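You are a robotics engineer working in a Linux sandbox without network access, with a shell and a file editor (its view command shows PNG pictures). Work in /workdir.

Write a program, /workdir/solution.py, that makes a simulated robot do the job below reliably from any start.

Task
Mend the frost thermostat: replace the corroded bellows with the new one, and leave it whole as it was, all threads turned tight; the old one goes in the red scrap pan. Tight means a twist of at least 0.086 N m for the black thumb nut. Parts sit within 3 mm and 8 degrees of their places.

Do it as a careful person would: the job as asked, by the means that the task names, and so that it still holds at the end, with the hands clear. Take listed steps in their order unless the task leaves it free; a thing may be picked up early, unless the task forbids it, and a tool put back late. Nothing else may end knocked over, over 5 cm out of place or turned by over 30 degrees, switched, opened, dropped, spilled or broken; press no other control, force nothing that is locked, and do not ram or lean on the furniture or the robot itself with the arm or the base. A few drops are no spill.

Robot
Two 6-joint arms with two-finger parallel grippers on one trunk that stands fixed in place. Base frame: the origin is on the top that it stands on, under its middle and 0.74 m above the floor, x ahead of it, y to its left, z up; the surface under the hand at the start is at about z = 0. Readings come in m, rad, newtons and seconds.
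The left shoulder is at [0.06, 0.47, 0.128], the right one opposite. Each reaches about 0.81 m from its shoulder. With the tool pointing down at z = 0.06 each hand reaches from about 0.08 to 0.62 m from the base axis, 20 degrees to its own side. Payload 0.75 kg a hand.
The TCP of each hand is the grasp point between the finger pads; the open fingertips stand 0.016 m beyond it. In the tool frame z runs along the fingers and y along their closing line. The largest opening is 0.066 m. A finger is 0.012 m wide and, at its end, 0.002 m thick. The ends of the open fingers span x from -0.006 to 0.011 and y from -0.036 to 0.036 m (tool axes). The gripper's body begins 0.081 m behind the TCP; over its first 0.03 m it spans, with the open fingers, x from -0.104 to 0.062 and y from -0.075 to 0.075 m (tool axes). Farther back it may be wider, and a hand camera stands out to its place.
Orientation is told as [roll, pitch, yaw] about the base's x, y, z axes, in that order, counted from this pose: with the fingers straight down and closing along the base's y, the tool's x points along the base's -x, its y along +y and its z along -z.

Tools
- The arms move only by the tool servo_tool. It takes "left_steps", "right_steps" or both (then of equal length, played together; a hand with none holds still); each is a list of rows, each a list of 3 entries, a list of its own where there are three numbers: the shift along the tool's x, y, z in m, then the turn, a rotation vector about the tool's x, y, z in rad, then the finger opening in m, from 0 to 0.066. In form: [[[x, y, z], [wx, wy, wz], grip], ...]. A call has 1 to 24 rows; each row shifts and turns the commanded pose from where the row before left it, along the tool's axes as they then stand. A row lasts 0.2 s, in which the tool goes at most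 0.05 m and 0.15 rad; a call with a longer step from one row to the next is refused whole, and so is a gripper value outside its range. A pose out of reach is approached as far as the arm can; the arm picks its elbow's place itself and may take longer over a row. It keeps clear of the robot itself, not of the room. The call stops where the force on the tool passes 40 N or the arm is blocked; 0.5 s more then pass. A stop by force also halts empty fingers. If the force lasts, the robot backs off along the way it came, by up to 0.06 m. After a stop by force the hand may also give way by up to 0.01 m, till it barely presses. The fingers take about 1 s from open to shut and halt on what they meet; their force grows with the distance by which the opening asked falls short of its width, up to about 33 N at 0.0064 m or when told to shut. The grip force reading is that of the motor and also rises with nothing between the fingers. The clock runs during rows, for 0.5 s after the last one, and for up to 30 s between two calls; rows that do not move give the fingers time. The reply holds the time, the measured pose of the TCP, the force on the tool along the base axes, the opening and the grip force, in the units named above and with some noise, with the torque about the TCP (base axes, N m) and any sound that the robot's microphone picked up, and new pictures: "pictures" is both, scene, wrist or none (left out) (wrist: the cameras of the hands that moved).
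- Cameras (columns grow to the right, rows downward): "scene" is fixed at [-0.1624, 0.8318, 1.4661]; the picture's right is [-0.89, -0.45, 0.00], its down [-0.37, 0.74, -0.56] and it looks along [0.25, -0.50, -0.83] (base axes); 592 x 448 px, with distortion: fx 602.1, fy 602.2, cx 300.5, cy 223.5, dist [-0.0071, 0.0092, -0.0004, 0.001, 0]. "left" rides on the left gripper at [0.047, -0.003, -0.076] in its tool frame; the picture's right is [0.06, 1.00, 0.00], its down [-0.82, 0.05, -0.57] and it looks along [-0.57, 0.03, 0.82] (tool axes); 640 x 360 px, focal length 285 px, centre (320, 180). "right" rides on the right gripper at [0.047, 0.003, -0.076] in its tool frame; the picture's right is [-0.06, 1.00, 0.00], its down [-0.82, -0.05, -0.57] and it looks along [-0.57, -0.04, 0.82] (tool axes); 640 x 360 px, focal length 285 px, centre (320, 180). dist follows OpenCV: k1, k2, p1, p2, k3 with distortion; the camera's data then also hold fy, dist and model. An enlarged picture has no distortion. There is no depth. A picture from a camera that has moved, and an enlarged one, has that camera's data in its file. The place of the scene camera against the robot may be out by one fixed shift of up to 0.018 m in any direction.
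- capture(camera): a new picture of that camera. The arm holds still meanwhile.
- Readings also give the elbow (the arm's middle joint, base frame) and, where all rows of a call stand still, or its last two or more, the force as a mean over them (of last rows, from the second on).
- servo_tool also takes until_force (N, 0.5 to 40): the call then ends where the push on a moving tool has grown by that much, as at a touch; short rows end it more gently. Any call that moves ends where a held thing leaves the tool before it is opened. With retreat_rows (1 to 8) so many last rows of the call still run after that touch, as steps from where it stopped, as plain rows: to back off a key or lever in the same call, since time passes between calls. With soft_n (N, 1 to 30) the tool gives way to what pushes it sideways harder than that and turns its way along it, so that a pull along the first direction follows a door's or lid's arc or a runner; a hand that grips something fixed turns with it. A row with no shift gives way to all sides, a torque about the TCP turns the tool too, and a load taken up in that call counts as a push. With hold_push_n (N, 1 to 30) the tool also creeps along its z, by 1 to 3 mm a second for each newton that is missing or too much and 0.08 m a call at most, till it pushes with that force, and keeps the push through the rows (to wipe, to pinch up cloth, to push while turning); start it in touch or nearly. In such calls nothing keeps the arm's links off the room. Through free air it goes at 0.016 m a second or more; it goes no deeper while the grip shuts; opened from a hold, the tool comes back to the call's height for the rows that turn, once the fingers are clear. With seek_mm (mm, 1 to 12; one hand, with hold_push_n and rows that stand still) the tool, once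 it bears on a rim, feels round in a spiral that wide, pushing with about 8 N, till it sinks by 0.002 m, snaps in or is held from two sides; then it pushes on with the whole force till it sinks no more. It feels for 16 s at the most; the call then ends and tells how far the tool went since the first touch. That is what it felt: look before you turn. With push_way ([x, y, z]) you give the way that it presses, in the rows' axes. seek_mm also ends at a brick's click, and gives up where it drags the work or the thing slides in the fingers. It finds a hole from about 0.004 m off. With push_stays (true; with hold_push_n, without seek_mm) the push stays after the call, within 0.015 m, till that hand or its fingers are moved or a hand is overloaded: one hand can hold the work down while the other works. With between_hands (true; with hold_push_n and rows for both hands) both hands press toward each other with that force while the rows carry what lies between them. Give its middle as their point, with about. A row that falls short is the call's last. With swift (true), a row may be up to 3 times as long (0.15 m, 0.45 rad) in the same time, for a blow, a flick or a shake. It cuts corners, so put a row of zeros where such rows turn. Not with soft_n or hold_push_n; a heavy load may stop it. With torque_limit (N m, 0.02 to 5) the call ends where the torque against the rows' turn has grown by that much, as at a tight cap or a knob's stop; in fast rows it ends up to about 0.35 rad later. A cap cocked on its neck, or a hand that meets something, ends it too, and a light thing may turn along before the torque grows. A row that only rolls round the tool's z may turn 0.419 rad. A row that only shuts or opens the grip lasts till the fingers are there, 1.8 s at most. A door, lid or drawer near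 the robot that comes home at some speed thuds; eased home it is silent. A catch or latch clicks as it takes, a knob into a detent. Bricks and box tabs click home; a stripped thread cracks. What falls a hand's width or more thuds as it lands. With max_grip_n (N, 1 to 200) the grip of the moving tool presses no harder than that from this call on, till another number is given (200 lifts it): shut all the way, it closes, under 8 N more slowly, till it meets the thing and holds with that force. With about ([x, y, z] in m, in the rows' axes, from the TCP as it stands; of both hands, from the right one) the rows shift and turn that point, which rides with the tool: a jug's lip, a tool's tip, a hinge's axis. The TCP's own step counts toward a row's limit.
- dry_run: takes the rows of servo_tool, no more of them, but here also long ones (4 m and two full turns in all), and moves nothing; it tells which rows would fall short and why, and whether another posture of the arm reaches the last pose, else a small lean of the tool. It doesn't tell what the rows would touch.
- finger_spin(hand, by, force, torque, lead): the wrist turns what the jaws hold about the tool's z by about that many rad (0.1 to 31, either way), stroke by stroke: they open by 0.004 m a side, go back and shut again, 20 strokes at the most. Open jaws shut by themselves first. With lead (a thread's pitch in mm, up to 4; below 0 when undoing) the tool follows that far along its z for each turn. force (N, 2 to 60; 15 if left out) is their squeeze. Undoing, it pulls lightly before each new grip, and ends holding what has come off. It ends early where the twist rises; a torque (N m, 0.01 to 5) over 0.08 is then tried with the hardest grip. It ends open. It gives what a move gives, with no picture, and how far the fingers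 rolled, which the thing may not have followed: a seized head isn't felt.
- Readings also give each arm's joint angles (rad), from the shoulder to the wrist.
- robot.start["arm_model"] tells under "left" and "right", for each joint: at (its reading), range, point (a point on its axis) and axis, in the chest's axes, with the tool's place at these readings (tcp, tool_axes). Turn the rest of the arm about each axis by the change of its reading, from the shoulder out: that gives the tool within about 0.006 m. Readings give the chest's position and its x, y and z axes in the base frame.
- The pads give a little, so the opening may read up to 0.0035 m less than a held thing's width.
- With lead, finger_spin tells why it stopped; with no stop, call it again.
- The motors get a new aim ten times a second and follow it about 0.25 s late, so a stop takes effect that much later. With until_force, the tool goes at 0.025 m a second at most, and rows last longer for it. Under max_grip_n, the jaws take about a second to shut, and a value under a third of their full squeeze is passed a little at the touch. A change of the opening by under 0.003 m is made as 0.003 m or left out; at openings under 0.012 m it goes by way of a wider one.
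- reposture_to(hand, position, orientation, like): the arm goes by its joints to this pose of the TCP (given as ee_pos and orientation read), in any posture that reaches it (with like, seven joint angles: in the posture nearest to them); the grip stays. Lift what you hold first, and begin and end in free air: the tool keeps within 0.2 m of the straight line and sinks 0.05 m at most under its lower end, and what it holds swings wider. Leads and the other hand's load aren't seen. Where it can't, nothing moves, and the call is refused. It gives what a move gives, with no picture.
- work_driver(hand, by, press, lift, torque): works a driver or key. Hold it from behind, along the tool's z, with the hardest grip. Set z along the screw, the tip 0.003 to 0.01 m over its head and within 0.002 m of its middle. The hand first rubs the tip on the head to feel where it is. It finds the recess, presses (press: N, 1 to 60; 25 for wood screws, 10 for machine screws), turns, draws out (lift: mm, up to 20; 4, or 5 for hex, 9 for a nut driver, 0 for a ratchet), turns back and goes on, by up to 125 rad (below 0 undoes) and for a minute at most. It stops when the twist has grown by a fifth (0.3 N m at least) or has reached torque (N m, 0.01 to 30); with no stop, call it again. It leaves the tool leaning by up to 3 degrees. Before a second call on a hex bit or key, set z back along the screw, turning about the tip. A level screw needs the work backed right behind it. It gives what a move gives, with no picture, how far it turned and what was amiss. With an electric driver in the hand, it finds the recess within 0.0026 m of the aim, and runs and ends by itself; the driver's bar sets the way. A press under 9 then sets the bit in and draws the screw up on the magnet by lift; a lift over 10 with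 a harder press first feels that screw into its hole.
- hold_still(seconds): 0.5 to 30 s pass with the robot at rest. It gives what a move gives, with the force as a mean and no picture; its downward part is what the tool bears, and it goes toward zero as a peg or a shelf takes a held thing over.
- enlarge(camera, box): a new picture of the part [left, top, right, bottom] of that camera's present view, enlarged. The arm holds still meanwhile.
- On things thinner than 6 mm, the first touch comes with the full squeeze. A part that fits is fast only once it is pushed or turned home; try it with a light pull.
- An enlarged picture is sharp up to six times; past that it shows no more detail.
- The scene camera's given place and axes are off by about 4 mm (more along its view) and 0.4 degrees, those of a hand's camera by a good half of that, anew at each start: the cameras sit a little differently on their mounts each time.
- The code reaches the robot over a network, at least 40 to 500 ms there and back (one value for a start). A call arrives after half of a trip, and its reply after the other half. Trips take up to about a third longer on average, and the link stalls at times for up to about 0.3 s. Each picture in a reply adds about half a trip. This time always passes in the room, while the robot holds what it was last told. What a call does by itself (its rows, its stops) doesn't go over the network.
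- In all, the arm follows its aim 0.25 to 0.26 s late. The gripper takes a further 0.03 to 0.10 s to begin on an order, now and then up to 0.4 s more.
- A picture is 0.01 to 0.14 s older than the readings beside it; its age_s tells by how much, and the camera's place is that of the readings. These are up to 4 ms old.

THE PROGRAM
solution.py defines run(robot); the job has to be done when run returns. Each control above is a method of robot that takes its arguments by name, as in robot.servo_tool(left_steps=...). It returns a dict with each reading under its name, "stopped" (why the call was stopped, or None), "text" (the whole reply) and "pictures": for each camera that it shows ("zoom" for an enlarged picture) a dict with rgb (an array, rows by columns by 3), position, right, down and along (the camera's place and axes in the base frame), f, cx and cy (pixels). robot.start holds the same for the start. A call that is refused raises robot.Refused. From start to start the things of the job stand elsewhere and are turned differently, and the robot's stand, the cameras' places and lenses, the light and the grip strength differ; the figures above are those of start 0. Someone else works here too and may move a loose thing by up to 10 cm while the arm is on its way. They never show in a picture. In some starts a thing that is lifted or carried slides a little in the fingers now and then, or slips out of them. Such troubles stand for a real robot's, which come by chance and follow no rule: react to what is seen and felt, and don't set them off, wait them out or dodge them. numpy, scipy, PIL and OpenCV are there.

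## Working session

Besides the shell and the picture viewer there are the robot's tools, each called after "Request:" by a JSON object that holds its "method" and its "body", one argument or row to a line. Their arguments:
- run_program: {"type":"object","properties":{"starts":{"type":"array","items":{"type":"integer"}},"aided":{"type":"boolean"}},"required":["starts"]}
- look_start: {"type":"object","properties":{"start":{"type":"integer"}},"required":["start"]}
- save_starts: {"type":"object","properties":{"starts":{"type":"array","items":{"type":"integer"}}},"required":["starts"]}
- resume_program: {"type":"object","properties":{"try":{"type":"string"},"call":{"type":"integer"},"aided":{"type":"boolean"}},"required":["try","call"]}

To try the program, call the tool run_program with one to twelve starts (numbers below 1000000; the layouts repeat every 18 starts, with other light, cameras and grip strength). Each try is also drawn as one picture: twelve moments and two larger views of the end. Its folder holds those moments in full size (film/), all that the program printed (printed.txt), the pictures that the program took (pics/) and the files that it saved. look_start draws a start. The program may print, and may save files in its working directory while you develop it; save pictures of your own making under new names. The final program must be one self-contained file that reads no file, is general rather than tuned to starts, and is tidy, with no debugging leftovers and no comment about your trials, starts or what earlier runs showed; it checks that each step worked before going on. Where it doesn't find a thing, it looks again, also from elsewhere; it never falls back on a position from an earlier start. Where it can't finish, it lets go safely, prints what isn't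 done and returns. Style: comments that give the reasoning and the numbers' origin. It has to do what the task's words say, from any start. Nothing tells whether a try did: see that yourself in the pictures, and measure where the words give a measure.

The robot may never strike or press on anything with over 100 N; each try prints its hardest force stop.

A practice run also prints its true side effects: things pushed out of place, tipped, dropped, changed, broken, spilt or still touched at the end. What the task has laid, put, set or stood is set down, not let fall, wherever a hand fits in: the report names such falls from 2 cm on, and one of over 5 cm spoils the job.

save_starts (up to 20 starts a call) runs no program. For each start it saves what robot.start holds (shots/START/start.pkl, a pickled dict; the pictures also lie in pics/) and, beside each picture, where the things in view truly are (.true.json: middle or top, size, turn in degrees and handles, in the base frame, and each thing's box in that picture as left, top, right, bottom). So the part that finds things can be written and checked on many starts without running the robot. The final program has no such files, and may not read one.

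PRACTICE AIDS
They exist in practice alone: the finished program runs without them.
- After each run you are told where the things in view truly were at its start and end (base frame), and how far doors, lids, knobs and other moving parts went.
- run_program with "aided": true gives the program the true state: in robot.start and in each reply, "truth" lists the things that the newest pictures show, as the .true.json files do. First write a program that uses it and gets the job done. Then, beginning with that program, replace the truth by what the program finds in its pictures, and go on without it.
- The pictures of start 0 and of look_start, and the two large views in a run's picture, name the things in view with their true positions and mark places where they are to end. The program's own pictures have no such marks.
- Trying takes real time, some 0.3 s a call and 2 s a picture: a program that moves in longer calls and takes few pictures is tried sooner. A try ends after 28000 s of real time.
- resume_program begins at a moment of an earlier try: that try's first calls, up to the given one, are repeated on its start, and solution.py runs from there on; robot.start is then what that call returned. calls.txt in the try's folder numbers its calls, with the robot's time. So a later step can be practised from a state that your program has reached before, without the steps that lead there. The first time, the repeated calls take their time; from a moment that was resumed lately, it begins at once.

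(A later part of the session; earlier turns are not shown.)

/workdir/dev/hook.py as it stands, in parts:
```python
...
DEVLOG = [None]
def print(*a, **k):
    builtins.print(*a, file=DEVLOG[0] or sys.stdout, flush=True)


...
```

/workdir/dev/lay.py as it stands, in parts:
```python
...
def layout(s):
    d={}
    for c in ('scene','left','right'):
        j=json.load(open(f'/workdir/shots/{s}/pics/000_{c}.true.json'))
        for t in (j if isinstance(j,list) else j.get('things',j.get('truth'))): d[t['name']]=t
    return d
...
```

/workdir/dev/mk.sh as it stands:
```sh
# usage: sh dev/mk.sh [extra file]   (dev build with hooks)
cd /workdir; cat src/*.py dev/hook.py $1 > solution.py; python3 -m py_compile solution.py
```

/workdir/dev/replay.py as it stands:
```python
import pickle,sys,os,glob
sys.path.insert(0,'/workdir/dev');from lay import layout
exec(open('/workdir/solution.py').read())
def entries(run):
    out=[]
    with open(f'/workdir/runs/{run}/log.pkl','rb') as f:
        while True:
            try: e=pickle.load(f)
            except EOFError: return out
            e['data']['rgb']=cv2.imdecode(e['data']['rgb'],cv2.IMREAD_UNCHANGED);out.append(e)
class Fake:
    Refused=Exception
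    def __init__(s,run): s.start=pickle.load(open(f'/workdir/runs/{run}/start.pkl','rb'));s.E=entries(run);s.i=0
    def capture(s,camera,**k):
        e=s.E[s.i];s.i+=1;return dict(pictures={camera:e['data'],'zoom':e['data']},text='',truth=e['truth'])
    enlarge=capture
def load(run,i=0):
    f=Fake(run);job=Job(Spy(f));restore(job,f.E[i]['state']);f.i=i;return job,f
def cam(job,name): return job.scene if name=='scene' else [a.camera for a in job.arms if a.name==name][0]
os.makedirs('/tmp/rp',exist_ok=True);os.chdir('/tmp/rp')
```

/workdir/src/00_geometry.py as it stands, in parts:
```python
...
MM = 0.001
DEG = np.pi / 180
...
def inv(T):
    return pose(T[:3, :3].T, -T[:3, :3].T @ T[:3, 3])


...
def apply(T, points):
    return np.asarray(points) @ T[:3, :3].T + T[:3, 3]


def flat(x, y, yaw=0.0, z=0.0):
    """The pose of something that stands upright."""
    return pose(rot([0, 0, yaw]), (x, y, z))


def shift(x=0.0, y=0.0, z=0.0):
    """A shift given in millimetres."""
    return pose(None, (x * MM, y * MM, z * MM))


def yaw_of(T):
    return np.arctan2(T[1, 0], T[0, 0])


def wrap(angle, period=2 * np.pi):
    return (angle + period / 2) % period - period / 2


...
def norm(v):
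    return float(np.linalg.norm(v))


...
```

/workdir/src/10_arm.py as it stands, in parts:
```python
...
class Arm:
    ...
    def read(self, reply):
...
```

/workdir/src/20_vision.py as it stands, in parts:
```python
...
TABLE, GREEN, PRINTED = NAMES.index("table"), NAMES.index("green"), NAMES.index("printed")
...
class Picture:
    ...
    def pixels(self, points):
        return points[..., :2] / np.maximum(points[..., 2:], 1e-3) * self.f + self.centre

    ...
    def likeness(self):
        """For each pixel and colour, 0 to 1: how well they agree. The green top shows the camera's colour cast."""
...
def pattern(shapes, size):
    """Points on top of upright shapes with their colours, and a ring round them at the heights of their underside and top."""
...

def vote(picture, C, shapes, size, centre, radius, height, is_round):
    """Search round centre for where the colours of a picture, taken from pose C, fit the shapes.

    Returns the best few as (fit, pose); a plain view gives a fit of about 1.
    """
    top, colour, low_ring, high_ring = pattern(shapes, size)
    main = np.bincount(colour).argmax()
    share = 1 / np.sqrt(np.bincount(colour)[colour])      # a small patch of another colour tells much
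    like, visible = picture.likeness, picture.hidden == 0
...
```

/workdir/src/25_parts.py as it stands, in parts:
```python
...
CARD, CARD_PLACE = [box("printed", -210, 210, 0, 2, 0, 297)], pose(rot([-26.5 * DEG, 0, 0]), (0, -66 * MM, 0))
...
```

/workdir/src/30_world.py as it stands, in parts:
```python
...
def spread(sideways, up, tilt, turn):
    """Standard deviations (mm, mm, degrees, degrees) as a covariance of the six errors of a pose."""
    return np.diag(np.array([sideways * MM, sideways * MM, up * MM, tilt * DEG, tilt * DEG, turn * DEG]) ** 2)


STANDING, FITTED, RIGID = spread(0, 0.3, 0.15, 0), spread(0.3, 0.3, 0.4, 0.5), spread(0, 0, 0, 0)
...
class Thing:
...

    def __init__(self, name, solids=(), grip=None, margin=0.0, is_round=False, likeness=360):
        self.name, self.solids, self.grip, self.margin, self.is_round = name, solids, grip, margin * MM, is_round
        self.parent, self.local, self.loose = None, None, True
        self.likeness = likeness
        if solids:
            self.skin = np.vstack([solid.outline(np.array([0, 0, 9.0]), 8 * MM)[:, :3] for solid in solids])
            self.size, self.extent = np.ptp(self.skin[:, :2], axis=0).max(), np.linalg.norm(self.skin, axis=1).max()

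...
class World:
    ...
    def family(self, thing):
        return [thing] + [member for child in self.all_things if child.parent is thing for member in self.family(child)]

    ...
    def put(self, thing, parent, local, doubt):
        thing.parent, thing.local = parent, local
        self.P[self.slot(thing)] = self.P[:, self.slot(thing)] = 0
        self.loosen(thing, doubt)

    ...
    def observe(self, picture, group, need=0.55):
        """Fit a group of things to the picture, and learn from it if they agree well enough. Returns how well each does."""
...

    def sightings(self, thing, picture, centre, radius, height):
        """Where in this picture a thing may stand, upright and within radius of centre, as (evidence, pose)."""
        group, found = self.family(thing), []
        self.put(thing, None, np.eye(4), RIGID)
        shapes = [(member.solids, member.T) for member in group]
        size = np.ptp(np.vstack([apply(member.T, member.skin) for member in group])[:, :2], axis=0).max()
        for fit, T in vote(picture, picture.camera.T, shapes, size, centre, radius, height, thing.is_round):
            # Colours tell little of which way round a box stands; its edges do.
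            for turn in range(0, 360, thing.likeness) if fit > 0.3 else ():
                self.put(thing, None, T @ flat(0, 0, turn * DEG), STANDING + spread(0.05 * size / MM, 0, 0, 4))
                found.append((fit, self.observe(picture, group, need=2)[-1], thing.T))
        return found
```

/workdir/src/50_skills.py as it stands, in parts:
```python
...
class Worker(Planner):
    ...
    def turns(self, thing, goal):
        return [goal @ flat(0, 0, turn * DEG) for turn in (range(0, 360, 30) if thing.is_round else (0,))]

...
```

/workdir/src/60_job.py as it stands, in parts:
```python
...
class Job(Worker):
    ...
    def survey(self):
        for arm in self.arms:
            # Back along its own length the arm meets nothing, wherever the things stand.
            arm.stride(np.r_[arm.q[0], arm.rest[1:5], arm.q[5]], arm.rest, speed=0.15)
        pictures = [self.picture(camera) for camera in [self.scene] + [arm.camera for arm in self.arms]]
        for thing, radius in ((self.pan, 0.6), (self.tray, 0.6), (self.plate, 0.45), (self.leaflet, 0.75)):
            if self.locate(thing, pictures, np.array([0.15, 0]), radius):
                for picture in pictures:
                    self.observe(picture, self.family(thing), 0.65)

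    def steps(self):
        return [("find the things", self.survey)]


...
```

```bash
cd /workdir; python3 - <<'E'
s=open('src/20_vision.py').read()
a=s.index('def vote(')
s=s[:a]+'''def vote(views, shapes, size, centre, radius, height, turns, allowed):
    """Search round centre for where the colours in (picture, camera pose) views fit the shapes, at so many turns.

    Returns the best few as (fit, pose); each plain view adds about 0.8 to the fit.
    """
    top, colour, low_ring, high_ring = pattern(shapes, size)
    main = np.bincount(colour).argmax()
    share = 1 / np.sqrt(np.bincount(colour)[colour])      # a small patch of another colour tells much
    maps = []
    for picture, _ in views:
        like, visible = picture.likeness, picture.hidden == 0
        maps.append((np.pad(like - like[TABLE] - 0.15 * visible, ((0, 0), (1, 1), (1, 1))),
                     np.pad(np.maximum(like[TABLE], like[GREEN] * (main != GREEN)) - like[main] - 0.4 * visible, 1)))

    def lookup(picture, C, places, points):
        cos, sin = np.cos(places[:, 2:]), np.sin(places[:, 2:])
        world = np.stack([places[:, :1] + cos * points[:, 0] - sin * points[:, 1],
                          places[:, 1:2] + sin * points[:, 0] + cos * points[:, 1], 0 * cos + points[:, 2] + height], -1)
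        u, v = np.moveaxis(np.clip(picture.pixels(apply(inv(C), world)) + 1.5, 0, picture.size + 1).astype(int), -1, 0)
        return v, u

    def fit(places, some=slice(None)):
        total = 0
        for view, (inside, around) in zip(views, maps):
            ring = np.maximum(*(around[lookup(*view, places, points[some])] for points in (low_ring, high_ring)))
            total += inside[(colour[some], *lookup(*view, places, top[some]))] @ share[some] / share[some].sum() + 0.6 * ring.mean(1)
        return total

    def grid(reach, step, angles):
        line = np.arange(-np.floor(reach / step), np.floor(reach / step) + 1) * step
        return np.stack(np.meshgrid(line, line, np.unique(angles)), -1).reshape(-1, 3)

    step, turn = min(size / 7, 0.03), 2 * np.pi / turns
    places = grid(radius, step, np.arange(turns) * turn) + np.r_[centre, 0]
    places = places[(np.hypot(*(places[:, :2] - centre).T) < radius) & allowed(places)]
    scores = np.concatenate([fit(part, slice(0, None, 3)) for part in np.array_split(places, 1 + len(places) // 4000)])
    results = []
    for _ in range(5):
        best = places[scores.argmax()]
        scores[(np.hypot(*(places - best)[:, :2].T) < 0.3 * size) & (np.abs(wrap(places[:, 2] - best[2], np.pi / 2)) < 25 * DEG)] = -np.inf
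        for fine in (3, 8):
            near = best + grid(2.01 / fine * step, step / fine, np.arange(-2, 3) * turn / fine * (turns > 1))
            near_scores = fit(near)
            best = near[np.argmax(near_scores - 0.01 * np.hypot(*(near - best)[:, :2].T) / size)]
        results.append((near_scores.max(), flat(*best, height)))
    return sorted(results, key=lambda result: -result[0])
'''
open('src/20_vision.py','w').write(s)
s=open('src/30_world.py').read()
a=s.index('    def sightings(')
s=s[:a]+'''    def candidates(self, thing, pictures, centre, radius, height=0.0, allowed=lambda places: True):
        """Where the colours of these pictures together would have a thing stand, as (fit, pose)."""
        shapes = [(member.solids, self.within(thing, member)) for member in self.family(thing)]
        size = np.ptp(np.vstack([apply(T, member.skin) for member, (_, T) in zip(self.family(thing), shapes)])[:, :2], axis=0).max()
        views = [(picture, picture.camera.T) for picture in pictures]
        return vote(views, shapes, size, centre, radius, height, 1 if thing.is_round else 24, allowed)

    def within(self, thing, member):
        return np.eye(4) if member is thing else self.within(thing, member.parent) @ member.local

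    def locate(self, thing, pictures, centre, radius, height=0.0, need=0.72):
        """Search the pictures for a thing that stands upright within radius of centre."""
        before, doubt, trials = (thing.parent, thing.local), STANDING + spread(0.05 * thing.size / MM, 0, 0, 4), []
        for picture in pictures:
            for fit, T in self.candidates(thing, [picture], centre, radius, height):
                # Colours tell little of which way round a box stands; its edges do.
                for turn in range(0, 360, thing.look_alike) if fit > 0.4 else ():
                    self.put(thing, None, T @ flat(0, 0, turn * DEG), doubt)
                    trials.append((self.observe(picture, self.family(thing), need=2)[-1], fit, thing.local, picture))
        share, _, T, picture = max(trials, key=lambda trial: trial[0] + 0.2 * trial[1], default=(0,) * 4)
        if share > need:
            self.put(thing, None, T, doubt + spread(25, 0, 0, 4))
            if self.observe(picture, self.family(thing))[-1] > 0.55:
                return True
        self.put(thing, *before, doubt)
        return False
'''
s=s.replace("likeness=360","look_alike=360").replace("self.likeness = likeness","self.look_alike = look_alike")
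open('src/30_world.py','w').write(s)
s=open('src/60_job.py').read()
s=s.replace("likeness=","look_alike=")
a=s.index('        pictures = [self.picture(camera) for camera in [self.scene]');b=s.index('    def steps(')
s=s[:a]+'''        scene, evidence = self.picture(self.scene), 0
        for station in range(len(self.arms[0].lookouts)):
            for arm in self.arms if station else ():
                arm.stride(arm.lookouts[station])
            pictures = [scene] + [self.picture(arm.camera) for arm in self.arms]
            for thing in (self.plate, self.tray, self.pan):
                if thing.local is not None or self.locate(thing, pictures[station > 0:], np.array([0.15, 0]), 0.55):
                    for picture in pictures[station > 0:]:
                        self.observe(picture, self.family(thing), 0.72)
            evidence = self.find_leaflet(pictures, evidence)
            if all(thing.local is not None for thing in (self.plate, self.tray, self.pan)):
                return

    def find_leaflet(self, pictures, evidence):
        def faces_robot(places):
            return np.cos(np.arctan2(places[:, 1], places[:, 0] - 0.1) - places[:, 2] - np.pi / 2) > 0.6

        fit, T = self.candidates(self.leaflet, pictures, np.array([0.15, 0]), 0.7, allowed=faces_robot)[0]
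        print("leaflet", fit)  # DEV
        if fit > max(evidence, 0.4):
            self.put(self.leaflet, None, T, STANDING + spread(15, 0, 0, 3))
            for picture in pictures:
                self.observe(picture, self.family(self.leaflet))
        return max(fit, evidence)

'''+s[b:]
open('src/60_job.py','w').write(s)
E
cat > dev/sv.py <<'E'
exec(open('/workdir/dev/replay.py').read())
for run in sys.argv[1:]:
    run=os.path.basename(run);s=int(run.split('start')[1]);job,f=load(run);d=layout(s%18);DEVLOG[0]=open('/tmp/rp/dev%d.txt'%s,'w')
    if s%18!=10: d.update(layout(s%18+18))
    else: d['spares tray']=dict(centre=[-.006,.287],yaw=-57)
    def stride(*a,**k):
        for i,arm in enumerate(job.arms): st=f.E[f.i]['state']['nodes'][i];arm.q,arm.width=st['q'],st['width']
    for a in job.arms: a.stride=stride
    t=time.time()
    try: job.survey()
    except IndexError: pass
    out='%3d %2d'%(s,f.i)
    for th,n,per in ((job.plate,'vented cover',360),(job.tray,'spares tray',180),(job.pan,'scrap pan',180),(job.leaflet,'leaflet',360)):
        if th.local is None: out+=' | %-14s'%'none';continue
        T=th.T
        if n in d: Tt=flat(*d[n]['centre'][:2],d[n]['yaw']*DEG)@shift(y=-30 if n=='leaflet' else 0);out+=' | %4.0f %4.0f %4.0f'%(*(T-Tt)[:2,3]*1000,wrap(yaw_of(T)-yaw_of(Tt),per*DEG)/DEG)
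        else: out+=' |*%4.0f %4.0f %4.0f'%(*T[:2,3]*1000,yaw_of(T)/DEG)
    builtins.print(out,'%.0fs'%(time.time()-t),[l.split()[1][:4] for l in open('/tmp/rp/dev%d.txt'%s) if l.startswith('leaflet')])
E
sh dev/mk.sh; export OMP_NUM_THREADS=1 OPENBLAS_NUM_THREADS=1; (python3 dev/sv.py runs/032_start3* runs/032_start4[0-4] runs/031_start[0-4] >/tmp/a.txt & python3 dev/sv.py runs/032_start4[5-7] runs/033* runs/031_start[5-8] > /tmp/b.txt; wait); cat /tmp/a.txt /tmp/b.txt
```

```text
 36  3 |   -4    1   -1 |   -7  -21    2 |  -11  -13   90 |   -3   -2    0 8s ['1.42']
 37  3 |    4   -6   -0 |    0  -17  -88 |   -1   10  -90 |  -28  -28   -9 8s ['0.80']
 38  3 |   -4    1   -0 |   -1   -4   -0 |   -4    4    1 |   -5    2    1 8s ['1.04']
 39  3 |    2  -10    1 |   -3  -13    0 |    2  -12    4 |    1   -8    1 7s ['1.00']
 40  3 |   -9    6   -0 |   -2    4   -0 |   -6    9   -0 |   -8    2    0 8s ['0.77']
 41  3 |  -15   -5    0 |  -12   -4   -0 |  -18    2    1 |  -17   -4    0 9s ['1.00']
 42 11 |   -1    3   -1 |    1    8   -1 |    2   -4   -0 |*-227  133   96 13s ['0.36', '0.74', '0.34', '0.39', '0.51']
 43  3 |    2    8    0 |    8    2   -1 |    6    7   -1 |    1   10    0 9s ['1.43']
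 44  3 |   -9   -7   -1 |  -10  -12   -5 |  -11   -8   -0 |   -7   -6    1 9s ['1.19']
  0  3 |    3   -3   -1 |   -9   11   -0 |    5   -4    0 |   -5   -7    0 7s ['1.16']
  1  3 |   -1   -4   -1 |    3   -2    0 | none           |  -22  -17  -10 8s ['0.86']
  2  3 |    6    1   -0 |    0   -1    0 |    9    6   -0 |    6    0   -0 8s ['1.11']
  3  3 |   -4   -5    1 |   -7   -8    1 |   -7  -12   -0 |    3   -9    0 8s ['1.03']
  4  3 |   -3    5   -0 |    5    2    0 |   -1    8   -0 |   -3    4   -0 7s ['0.70']
 45 11 |   -1   -2    0 |   -2    5   -0 |    6  -18   90 |*-254 -178   48 12s ['0.48', '0.96', '0.36', '0.44', '0.57']
 46 11 |   10    2    1 |    8   -7    0 |   21    3    1 |   16    5    1 17s ['1.44', '0.86', '1.18', '0.99', '0.73']
 47  7 |    7   -5   -0 |    9   -9    0 |    8   -3    0 |   10   -7    1 12s ['0.91', '1.06', '0.62']
 48  3 |    4    1    0 |    9    6   -1 |    5   14   89 |    6   -2    0 7s ['1.46']
 49  3 |   18   -3   -1 |   13    0    0 |   23    2    0 |   22   -3    0 9s ['1.29']
 50  3 |    8    8   -0 |    4   10    1 |    9   10   -0 |   12    6   -1 8s ['0.84']
 51  3 |   -9    5   -0 |  -12    1   -0 |   -7    8    0 |  -10    3   -0 9s ['1.12']
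 52  3 |   -2    9   -0 |   -3   -2    0 |   -1   13    0 |   -1    9   -0 8s ['0.83']
 53  3 |   11    8    1 |   20    6    2 |   12    2    2 |*-145  -48   91 7s ['0.48']
  5  3 |   -1   -2    0 |   -7   -7    1 |   -4   -7    0 |   -1 -178   54 9s ['1.08']
  6  3 |    4    6    0 |    6   11   -0 |    5    5    0 |*-170  120   95 6s ['0.44']
  7  3 |   -2   -7    1 |   -2   -7   -1 |    1  -10   -1 |   -6  -11    2 7s ['1.35']
  8  3 |    4    5   -1 |   11    4    1 |   -3   11   -2 |    4    4    0 8s ['1.24']
```

```bash
cd /workdir; cat > /tmp/a.py <<'E'
exec(open('/workdir/dev/replay.py').read())
ims=[]
for run in ('031_start5','031_start1'):
    job,f=load(run);s=int(run.split('start')[1]);d=layout(s%18);Tt=flat(*d['leaflet']['centre'][:2],d['leaflet']['yaw']*DEG)@shift(y=-30)
    for a in job.arms: a.stride=lambda *a,**k:None
    DEVLOG[0]=open('/tmp/rp/x','w');c0=job.candidates
    def c(th,pics,*a,**k):
        r=c0(th,pics,*a,**k)
        if th is job.leaflet:
            builtins.print([(round(v,2),((T-Tt)[:2,3]*1000).round().tolist(),round(yaw_of(inv(Tt)@T)/DEG)) for v,T in r])
            for p in pics:
                im=(p.rgb[...,::-1]*.7).astype(np.uint8);im[...,2]=np.clip(im[...,2]*.5+160*p.likeness[PRINTED],0,255)
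                for T,col in ((Tt,(0,255,255)),(r[0][1],(255,0,255))):
                    cc=p.pixels(apply(inv(p.camera.T)@T@CARD_PLACE,np.array([[-210,0,0],[210,0,0],[210,0,297],[-210,0,297]])*MM));cv2.polylines(im,[cc.astype(np.int32)],True,col)
                ims.append(cv2.resize(im,(480,320)))
        return r
    job.candidates=c
    try: job.survey()
    except IndexError: pass
cv2.imwrite('/tmp/m.png',np.vstack([np.hstack(ims[i:i+3]) for i in range(0,6,3)]))
E
python3 /tmp/a.py
```

```text
[(np.float64(1.08), [-1.0, -178.0], 54), (np.float64(0.83), [-36.0, 5.0], 1), (np.float64(0.46), [57.0, -24.0], -39), (np.float64(0.27), [-96.0, -48.0], 36), (np.float64(0.25), [103.0, 72.0], 38)]
[(np.float64(0.87), [-49.0, 12.0], -16), (np.float64(0.82), [-42.0, -30.0], -5), (np.float64(0.72), [10.0, 122.0], -26), (np.float64(0.62), [30.0, -111.0], 55), (np.float64(0.4), [118.0, 120.0], 7)]
```

View /tmp/m.png

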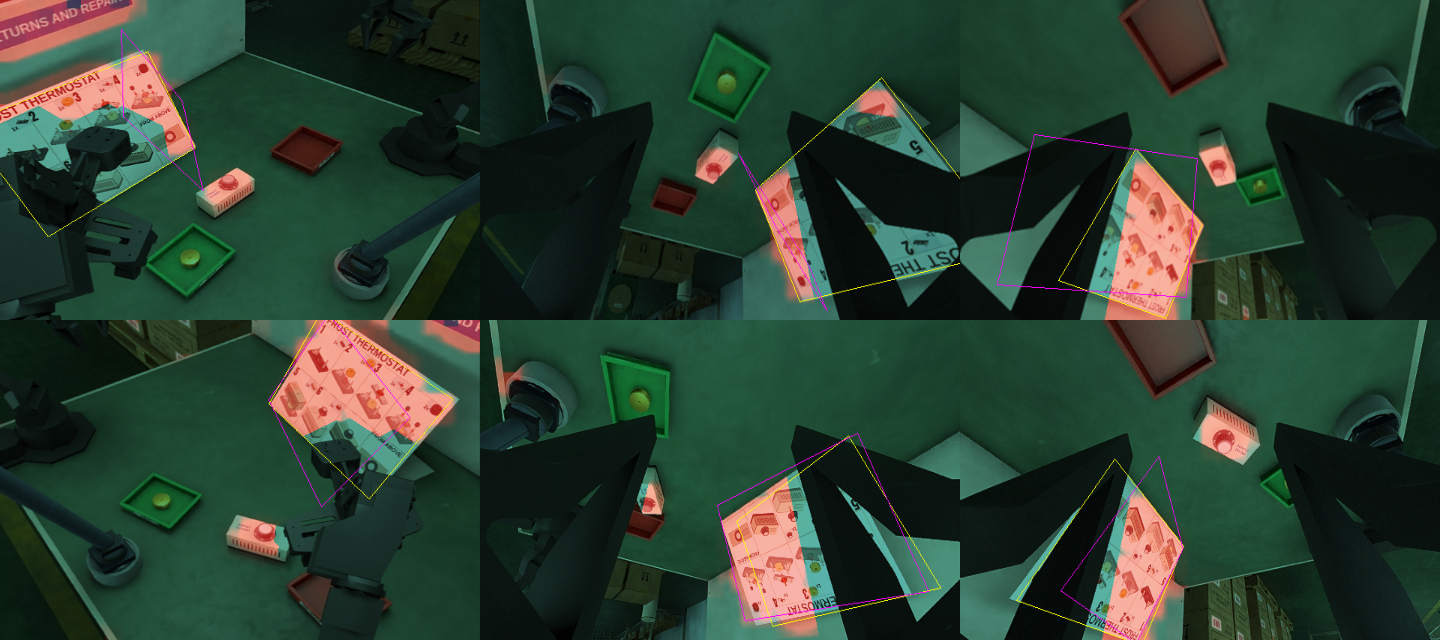

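```bash
cd /workdir; python3 - <<'E'
s=open('src/20_vision.py').read()
s=s.replace('''    def lookup(picture, C, places, points):
        cos, sin = np.cos(places[:, 2:]), np.sin(places[:, 2:])
        world = np.stack([places[:, :1] + cos * points[:, 0] - sin * points[:, 1],
                          places[:, 1:2] + sin * points[:, 0] + cos * points[:, 1], 0 * cos + points[:, 2] + height], -1)
        u, v = np.moveaxis(np.clip(picture.pixels(apply(inv(C), world)) + 1.5, 0, picture.size + 1).astype(int), -1, 0)
        return v, u

    def fit(places, some=slice(None)):
        total = 0
        for view, (inside, around) in zip(views, maps):
            ring = np.maximum(*(around[lookup(*view, places, points[some])] for points in (low_ring, high_ring)))
            total += inside[(colour[some], *lookup(*view, places, top[some]))] @ share[some] / share[some].sum() + 0.6 * ring.mean(1)
        return total
''','''    def placed(places, points):
        cos, sin = np.cos(places[:, 2:]), np.sin(places[:, 2:])
        return np.stack([places[:, :1] + cos * points[:, 0] - sin * points[:, 1],
                         places[:, 1:2] + sin * points[:, 0] + cos * points[:, 1], 0 * cos + points[:, 2] + height], -1)

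    def lookup(picture, C, points):
        u, v = np.moveaxis(np.clip(picture.pixels(apply(inv(C), points)) + 1.5, 0, picture.size + 1).astype(int), -1, 0)
        return v, u

    def fit(places, some=slice(None)):
        tops, *rings = (placed(places, points[some]) for points in (top, low_ring, high_ring))
        middle, tip = np.moveaxis(placed(places, top.mean(0) + [0 * normal, normal]), 1, 0)
        total = 0
        for (picture, C), (inside, around) in zip(views, maps):
            # Seen edge on, a face would fit into any sliver of its colour.
            squarely = ((tip - middle) * (C[:3, 3] - middle)).sum(1) / np.linalg.norm(C[:3, 3] - middle, axis=1)
            total += np.clip(squarely / 0.6, 0, 1) * (inside[(colour[some], *lookup(picture, C, tops))] @ share[some] / share[some].sum()
                                                      + 0.6 * np.maximum(*(around[lookup(picture, C, ring)] for ring in rings)).mean(1))
        return total
''')
s=s.replace('''    maps = []
''','''    normal = np.r_[-np.linalg.lstsq(top[:, :2] - top[:, :2].mean(0), top[:, 2], rcond=None)[0], 1]
    normal, maps = normal / norm(normal), []
''')
open('src/20_vision.py','w').write(s)
E
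sh dev/mk.sh; export OMP_NUM_THREADS=1 OPENBLAS_NUM_THREADS=1; (python3 dev/sv.py runs/032_start3* runs/032_start4[0-4] runs/031_start[0-4] >/tmp/a.txt & python3 dev/sv.py runs/032_start4[5-7] runs/033* runs/031_start[5-8] > /tmp/b.txt; wait); cat /tmp/a.txt /tmp/b.txt | cut -c1-7,8-24,59-120
```

```text
 36  3 |   -4    0   -1 |   -3   -3    0 7s ['1.31']
 37  3 |    4   -6   -0 |  -28  -28   -9 8s ['0.78']
 38  3 |   -4    1   -0 |   -5    2    1 8s ['0.95']
 39  7 |    1   -3    0 |    3   -5   -0 11s ['1.00', '1.14', '0.74']
 40  3 |  -10    4   -0 |   -9   -0   -0 9s ['0.78']
 41  3 |  -11   -5   -1 |   -7  -10   -1 9s ['0.98']
 42 11 |    2    2   -1 |*-223  135   96 13s ['0.45', '0.69', '0.33', '0.37', '0.49']
 43  3 |    2    8    0 |    1   10    0 9s ['1.43']
 44  3 |   -9   -7   -1 |   -7   -6    1 8s ['1.16']
  0  3 |    3   -3   -1 |   -5   -7    0 7s ['1.10']
  1  3 |   -1   -4   -1 |   -4  -12   -1 8s ['0.84']
  2  3 |    6    1   -0 |    6    0   -0 8s ['1.06']
  3  3 |   -4   -5    1 |    3   -9    0 8s ['1.03']
  4  3 |   -3    5   -0 |   -3    4   -0 8s ['0.70']
 45 11 |   -4    0    1 |*-220   72  107 12s ['0.47', '0.74', '0.49', '0.47', '0.47']
 46 11 |   10    2    1 |   16    5    1 18s ['1.08', '0.72', '1.06', '0.79', '0.53']
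 47  7 |    7   -5   -0 |   10   -7    1 12s ['0.91', '1.06', '0.62']
 48  3 |    4    1    0 |    6   -2    0 8s ['1.29']
 49  9 |   17    0   -1 |   20    1    0 13s ['1.41', '1.25', '1.14', '0.72']
 50  3 |    8    8   -0 |   12    5   -1 8s ['0.74']
 51  3 |   -9    6   -0 |  -10    3   -0 8s ['1.13']
 52  3 |   -2    9   -0 |   -1    9   -0 8s ['0.83']
 53  3 |   11    8    1 |*-145  -48   91 7s ['0.48']
  5  3 |    8   -8    0 |    5   -7    2 8s ['0.83']
  6  3 |    4    6    0 |*-166  120   97 7s ['0.44']
  7  3 |   -2   -7    1 |   -6  -11    2 7s ['1.35']
  8  3 |    4    5   -1 |    4    4    0 8s ['1.23']
```

```bash
cd /workdir; ls; wc -l src/*.py dev/*.py
```

```text
__pycache__
dev
pics
runs
shots
solution.py
src
start0
    78 src/00_geometry.py
   221 src/10_arm.py
   316 src/20_vision.py
    36 src/25_parts.py
   185 src/30_world.py
   144 src/40_plan.py
   166 src/50_skills.py
    73 src/60_job.py
    54 dev/bundle.py
    16 dev/dims.py
    20 dev/e1.py
     9 dev/e10.py
    13 dev/e11.py
    15 dev/e12.py
    12 dev/e13.py
    13 dev/e14.py
    24 dev/e15.py
    23 dev/e16.py
    11 dev/e17.py
    17 dev/e18.py
    23 dev/e19.py
    18 dev/e2.py
    16 dev/e20.py
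    12 dev/e3.py
    11 dev/e4.py
    15 dev/e5.py
    21 dev/e6.py
    23 dev/e7.py
    12 dev/e8.py
    19 dev/e9.py
    10 dev/f1.py
    77 dev/h.py
   139 dev/hook.py
    24 dev/i1.py
    25 dev/i2.py
    12 dev/i3.py
    16 dev/i4.py
    29 dev/i5.py
    13 dev/lay.py
    20 dev/lib.py
    28 dev/m0.py
    12 dev/mont.py
    15 dev/plot.py
    20 dev/replay.py
    18 dev/sv.py
    13 dev/sv2.py
    19 dev/t1.py
    23 dev/t2.py
    10 dev/t3.py
   136 dev/v0.py
   108 dev/v1.py
    30 dev/x0.py
    97 dev/x1.py
  2510 total
```

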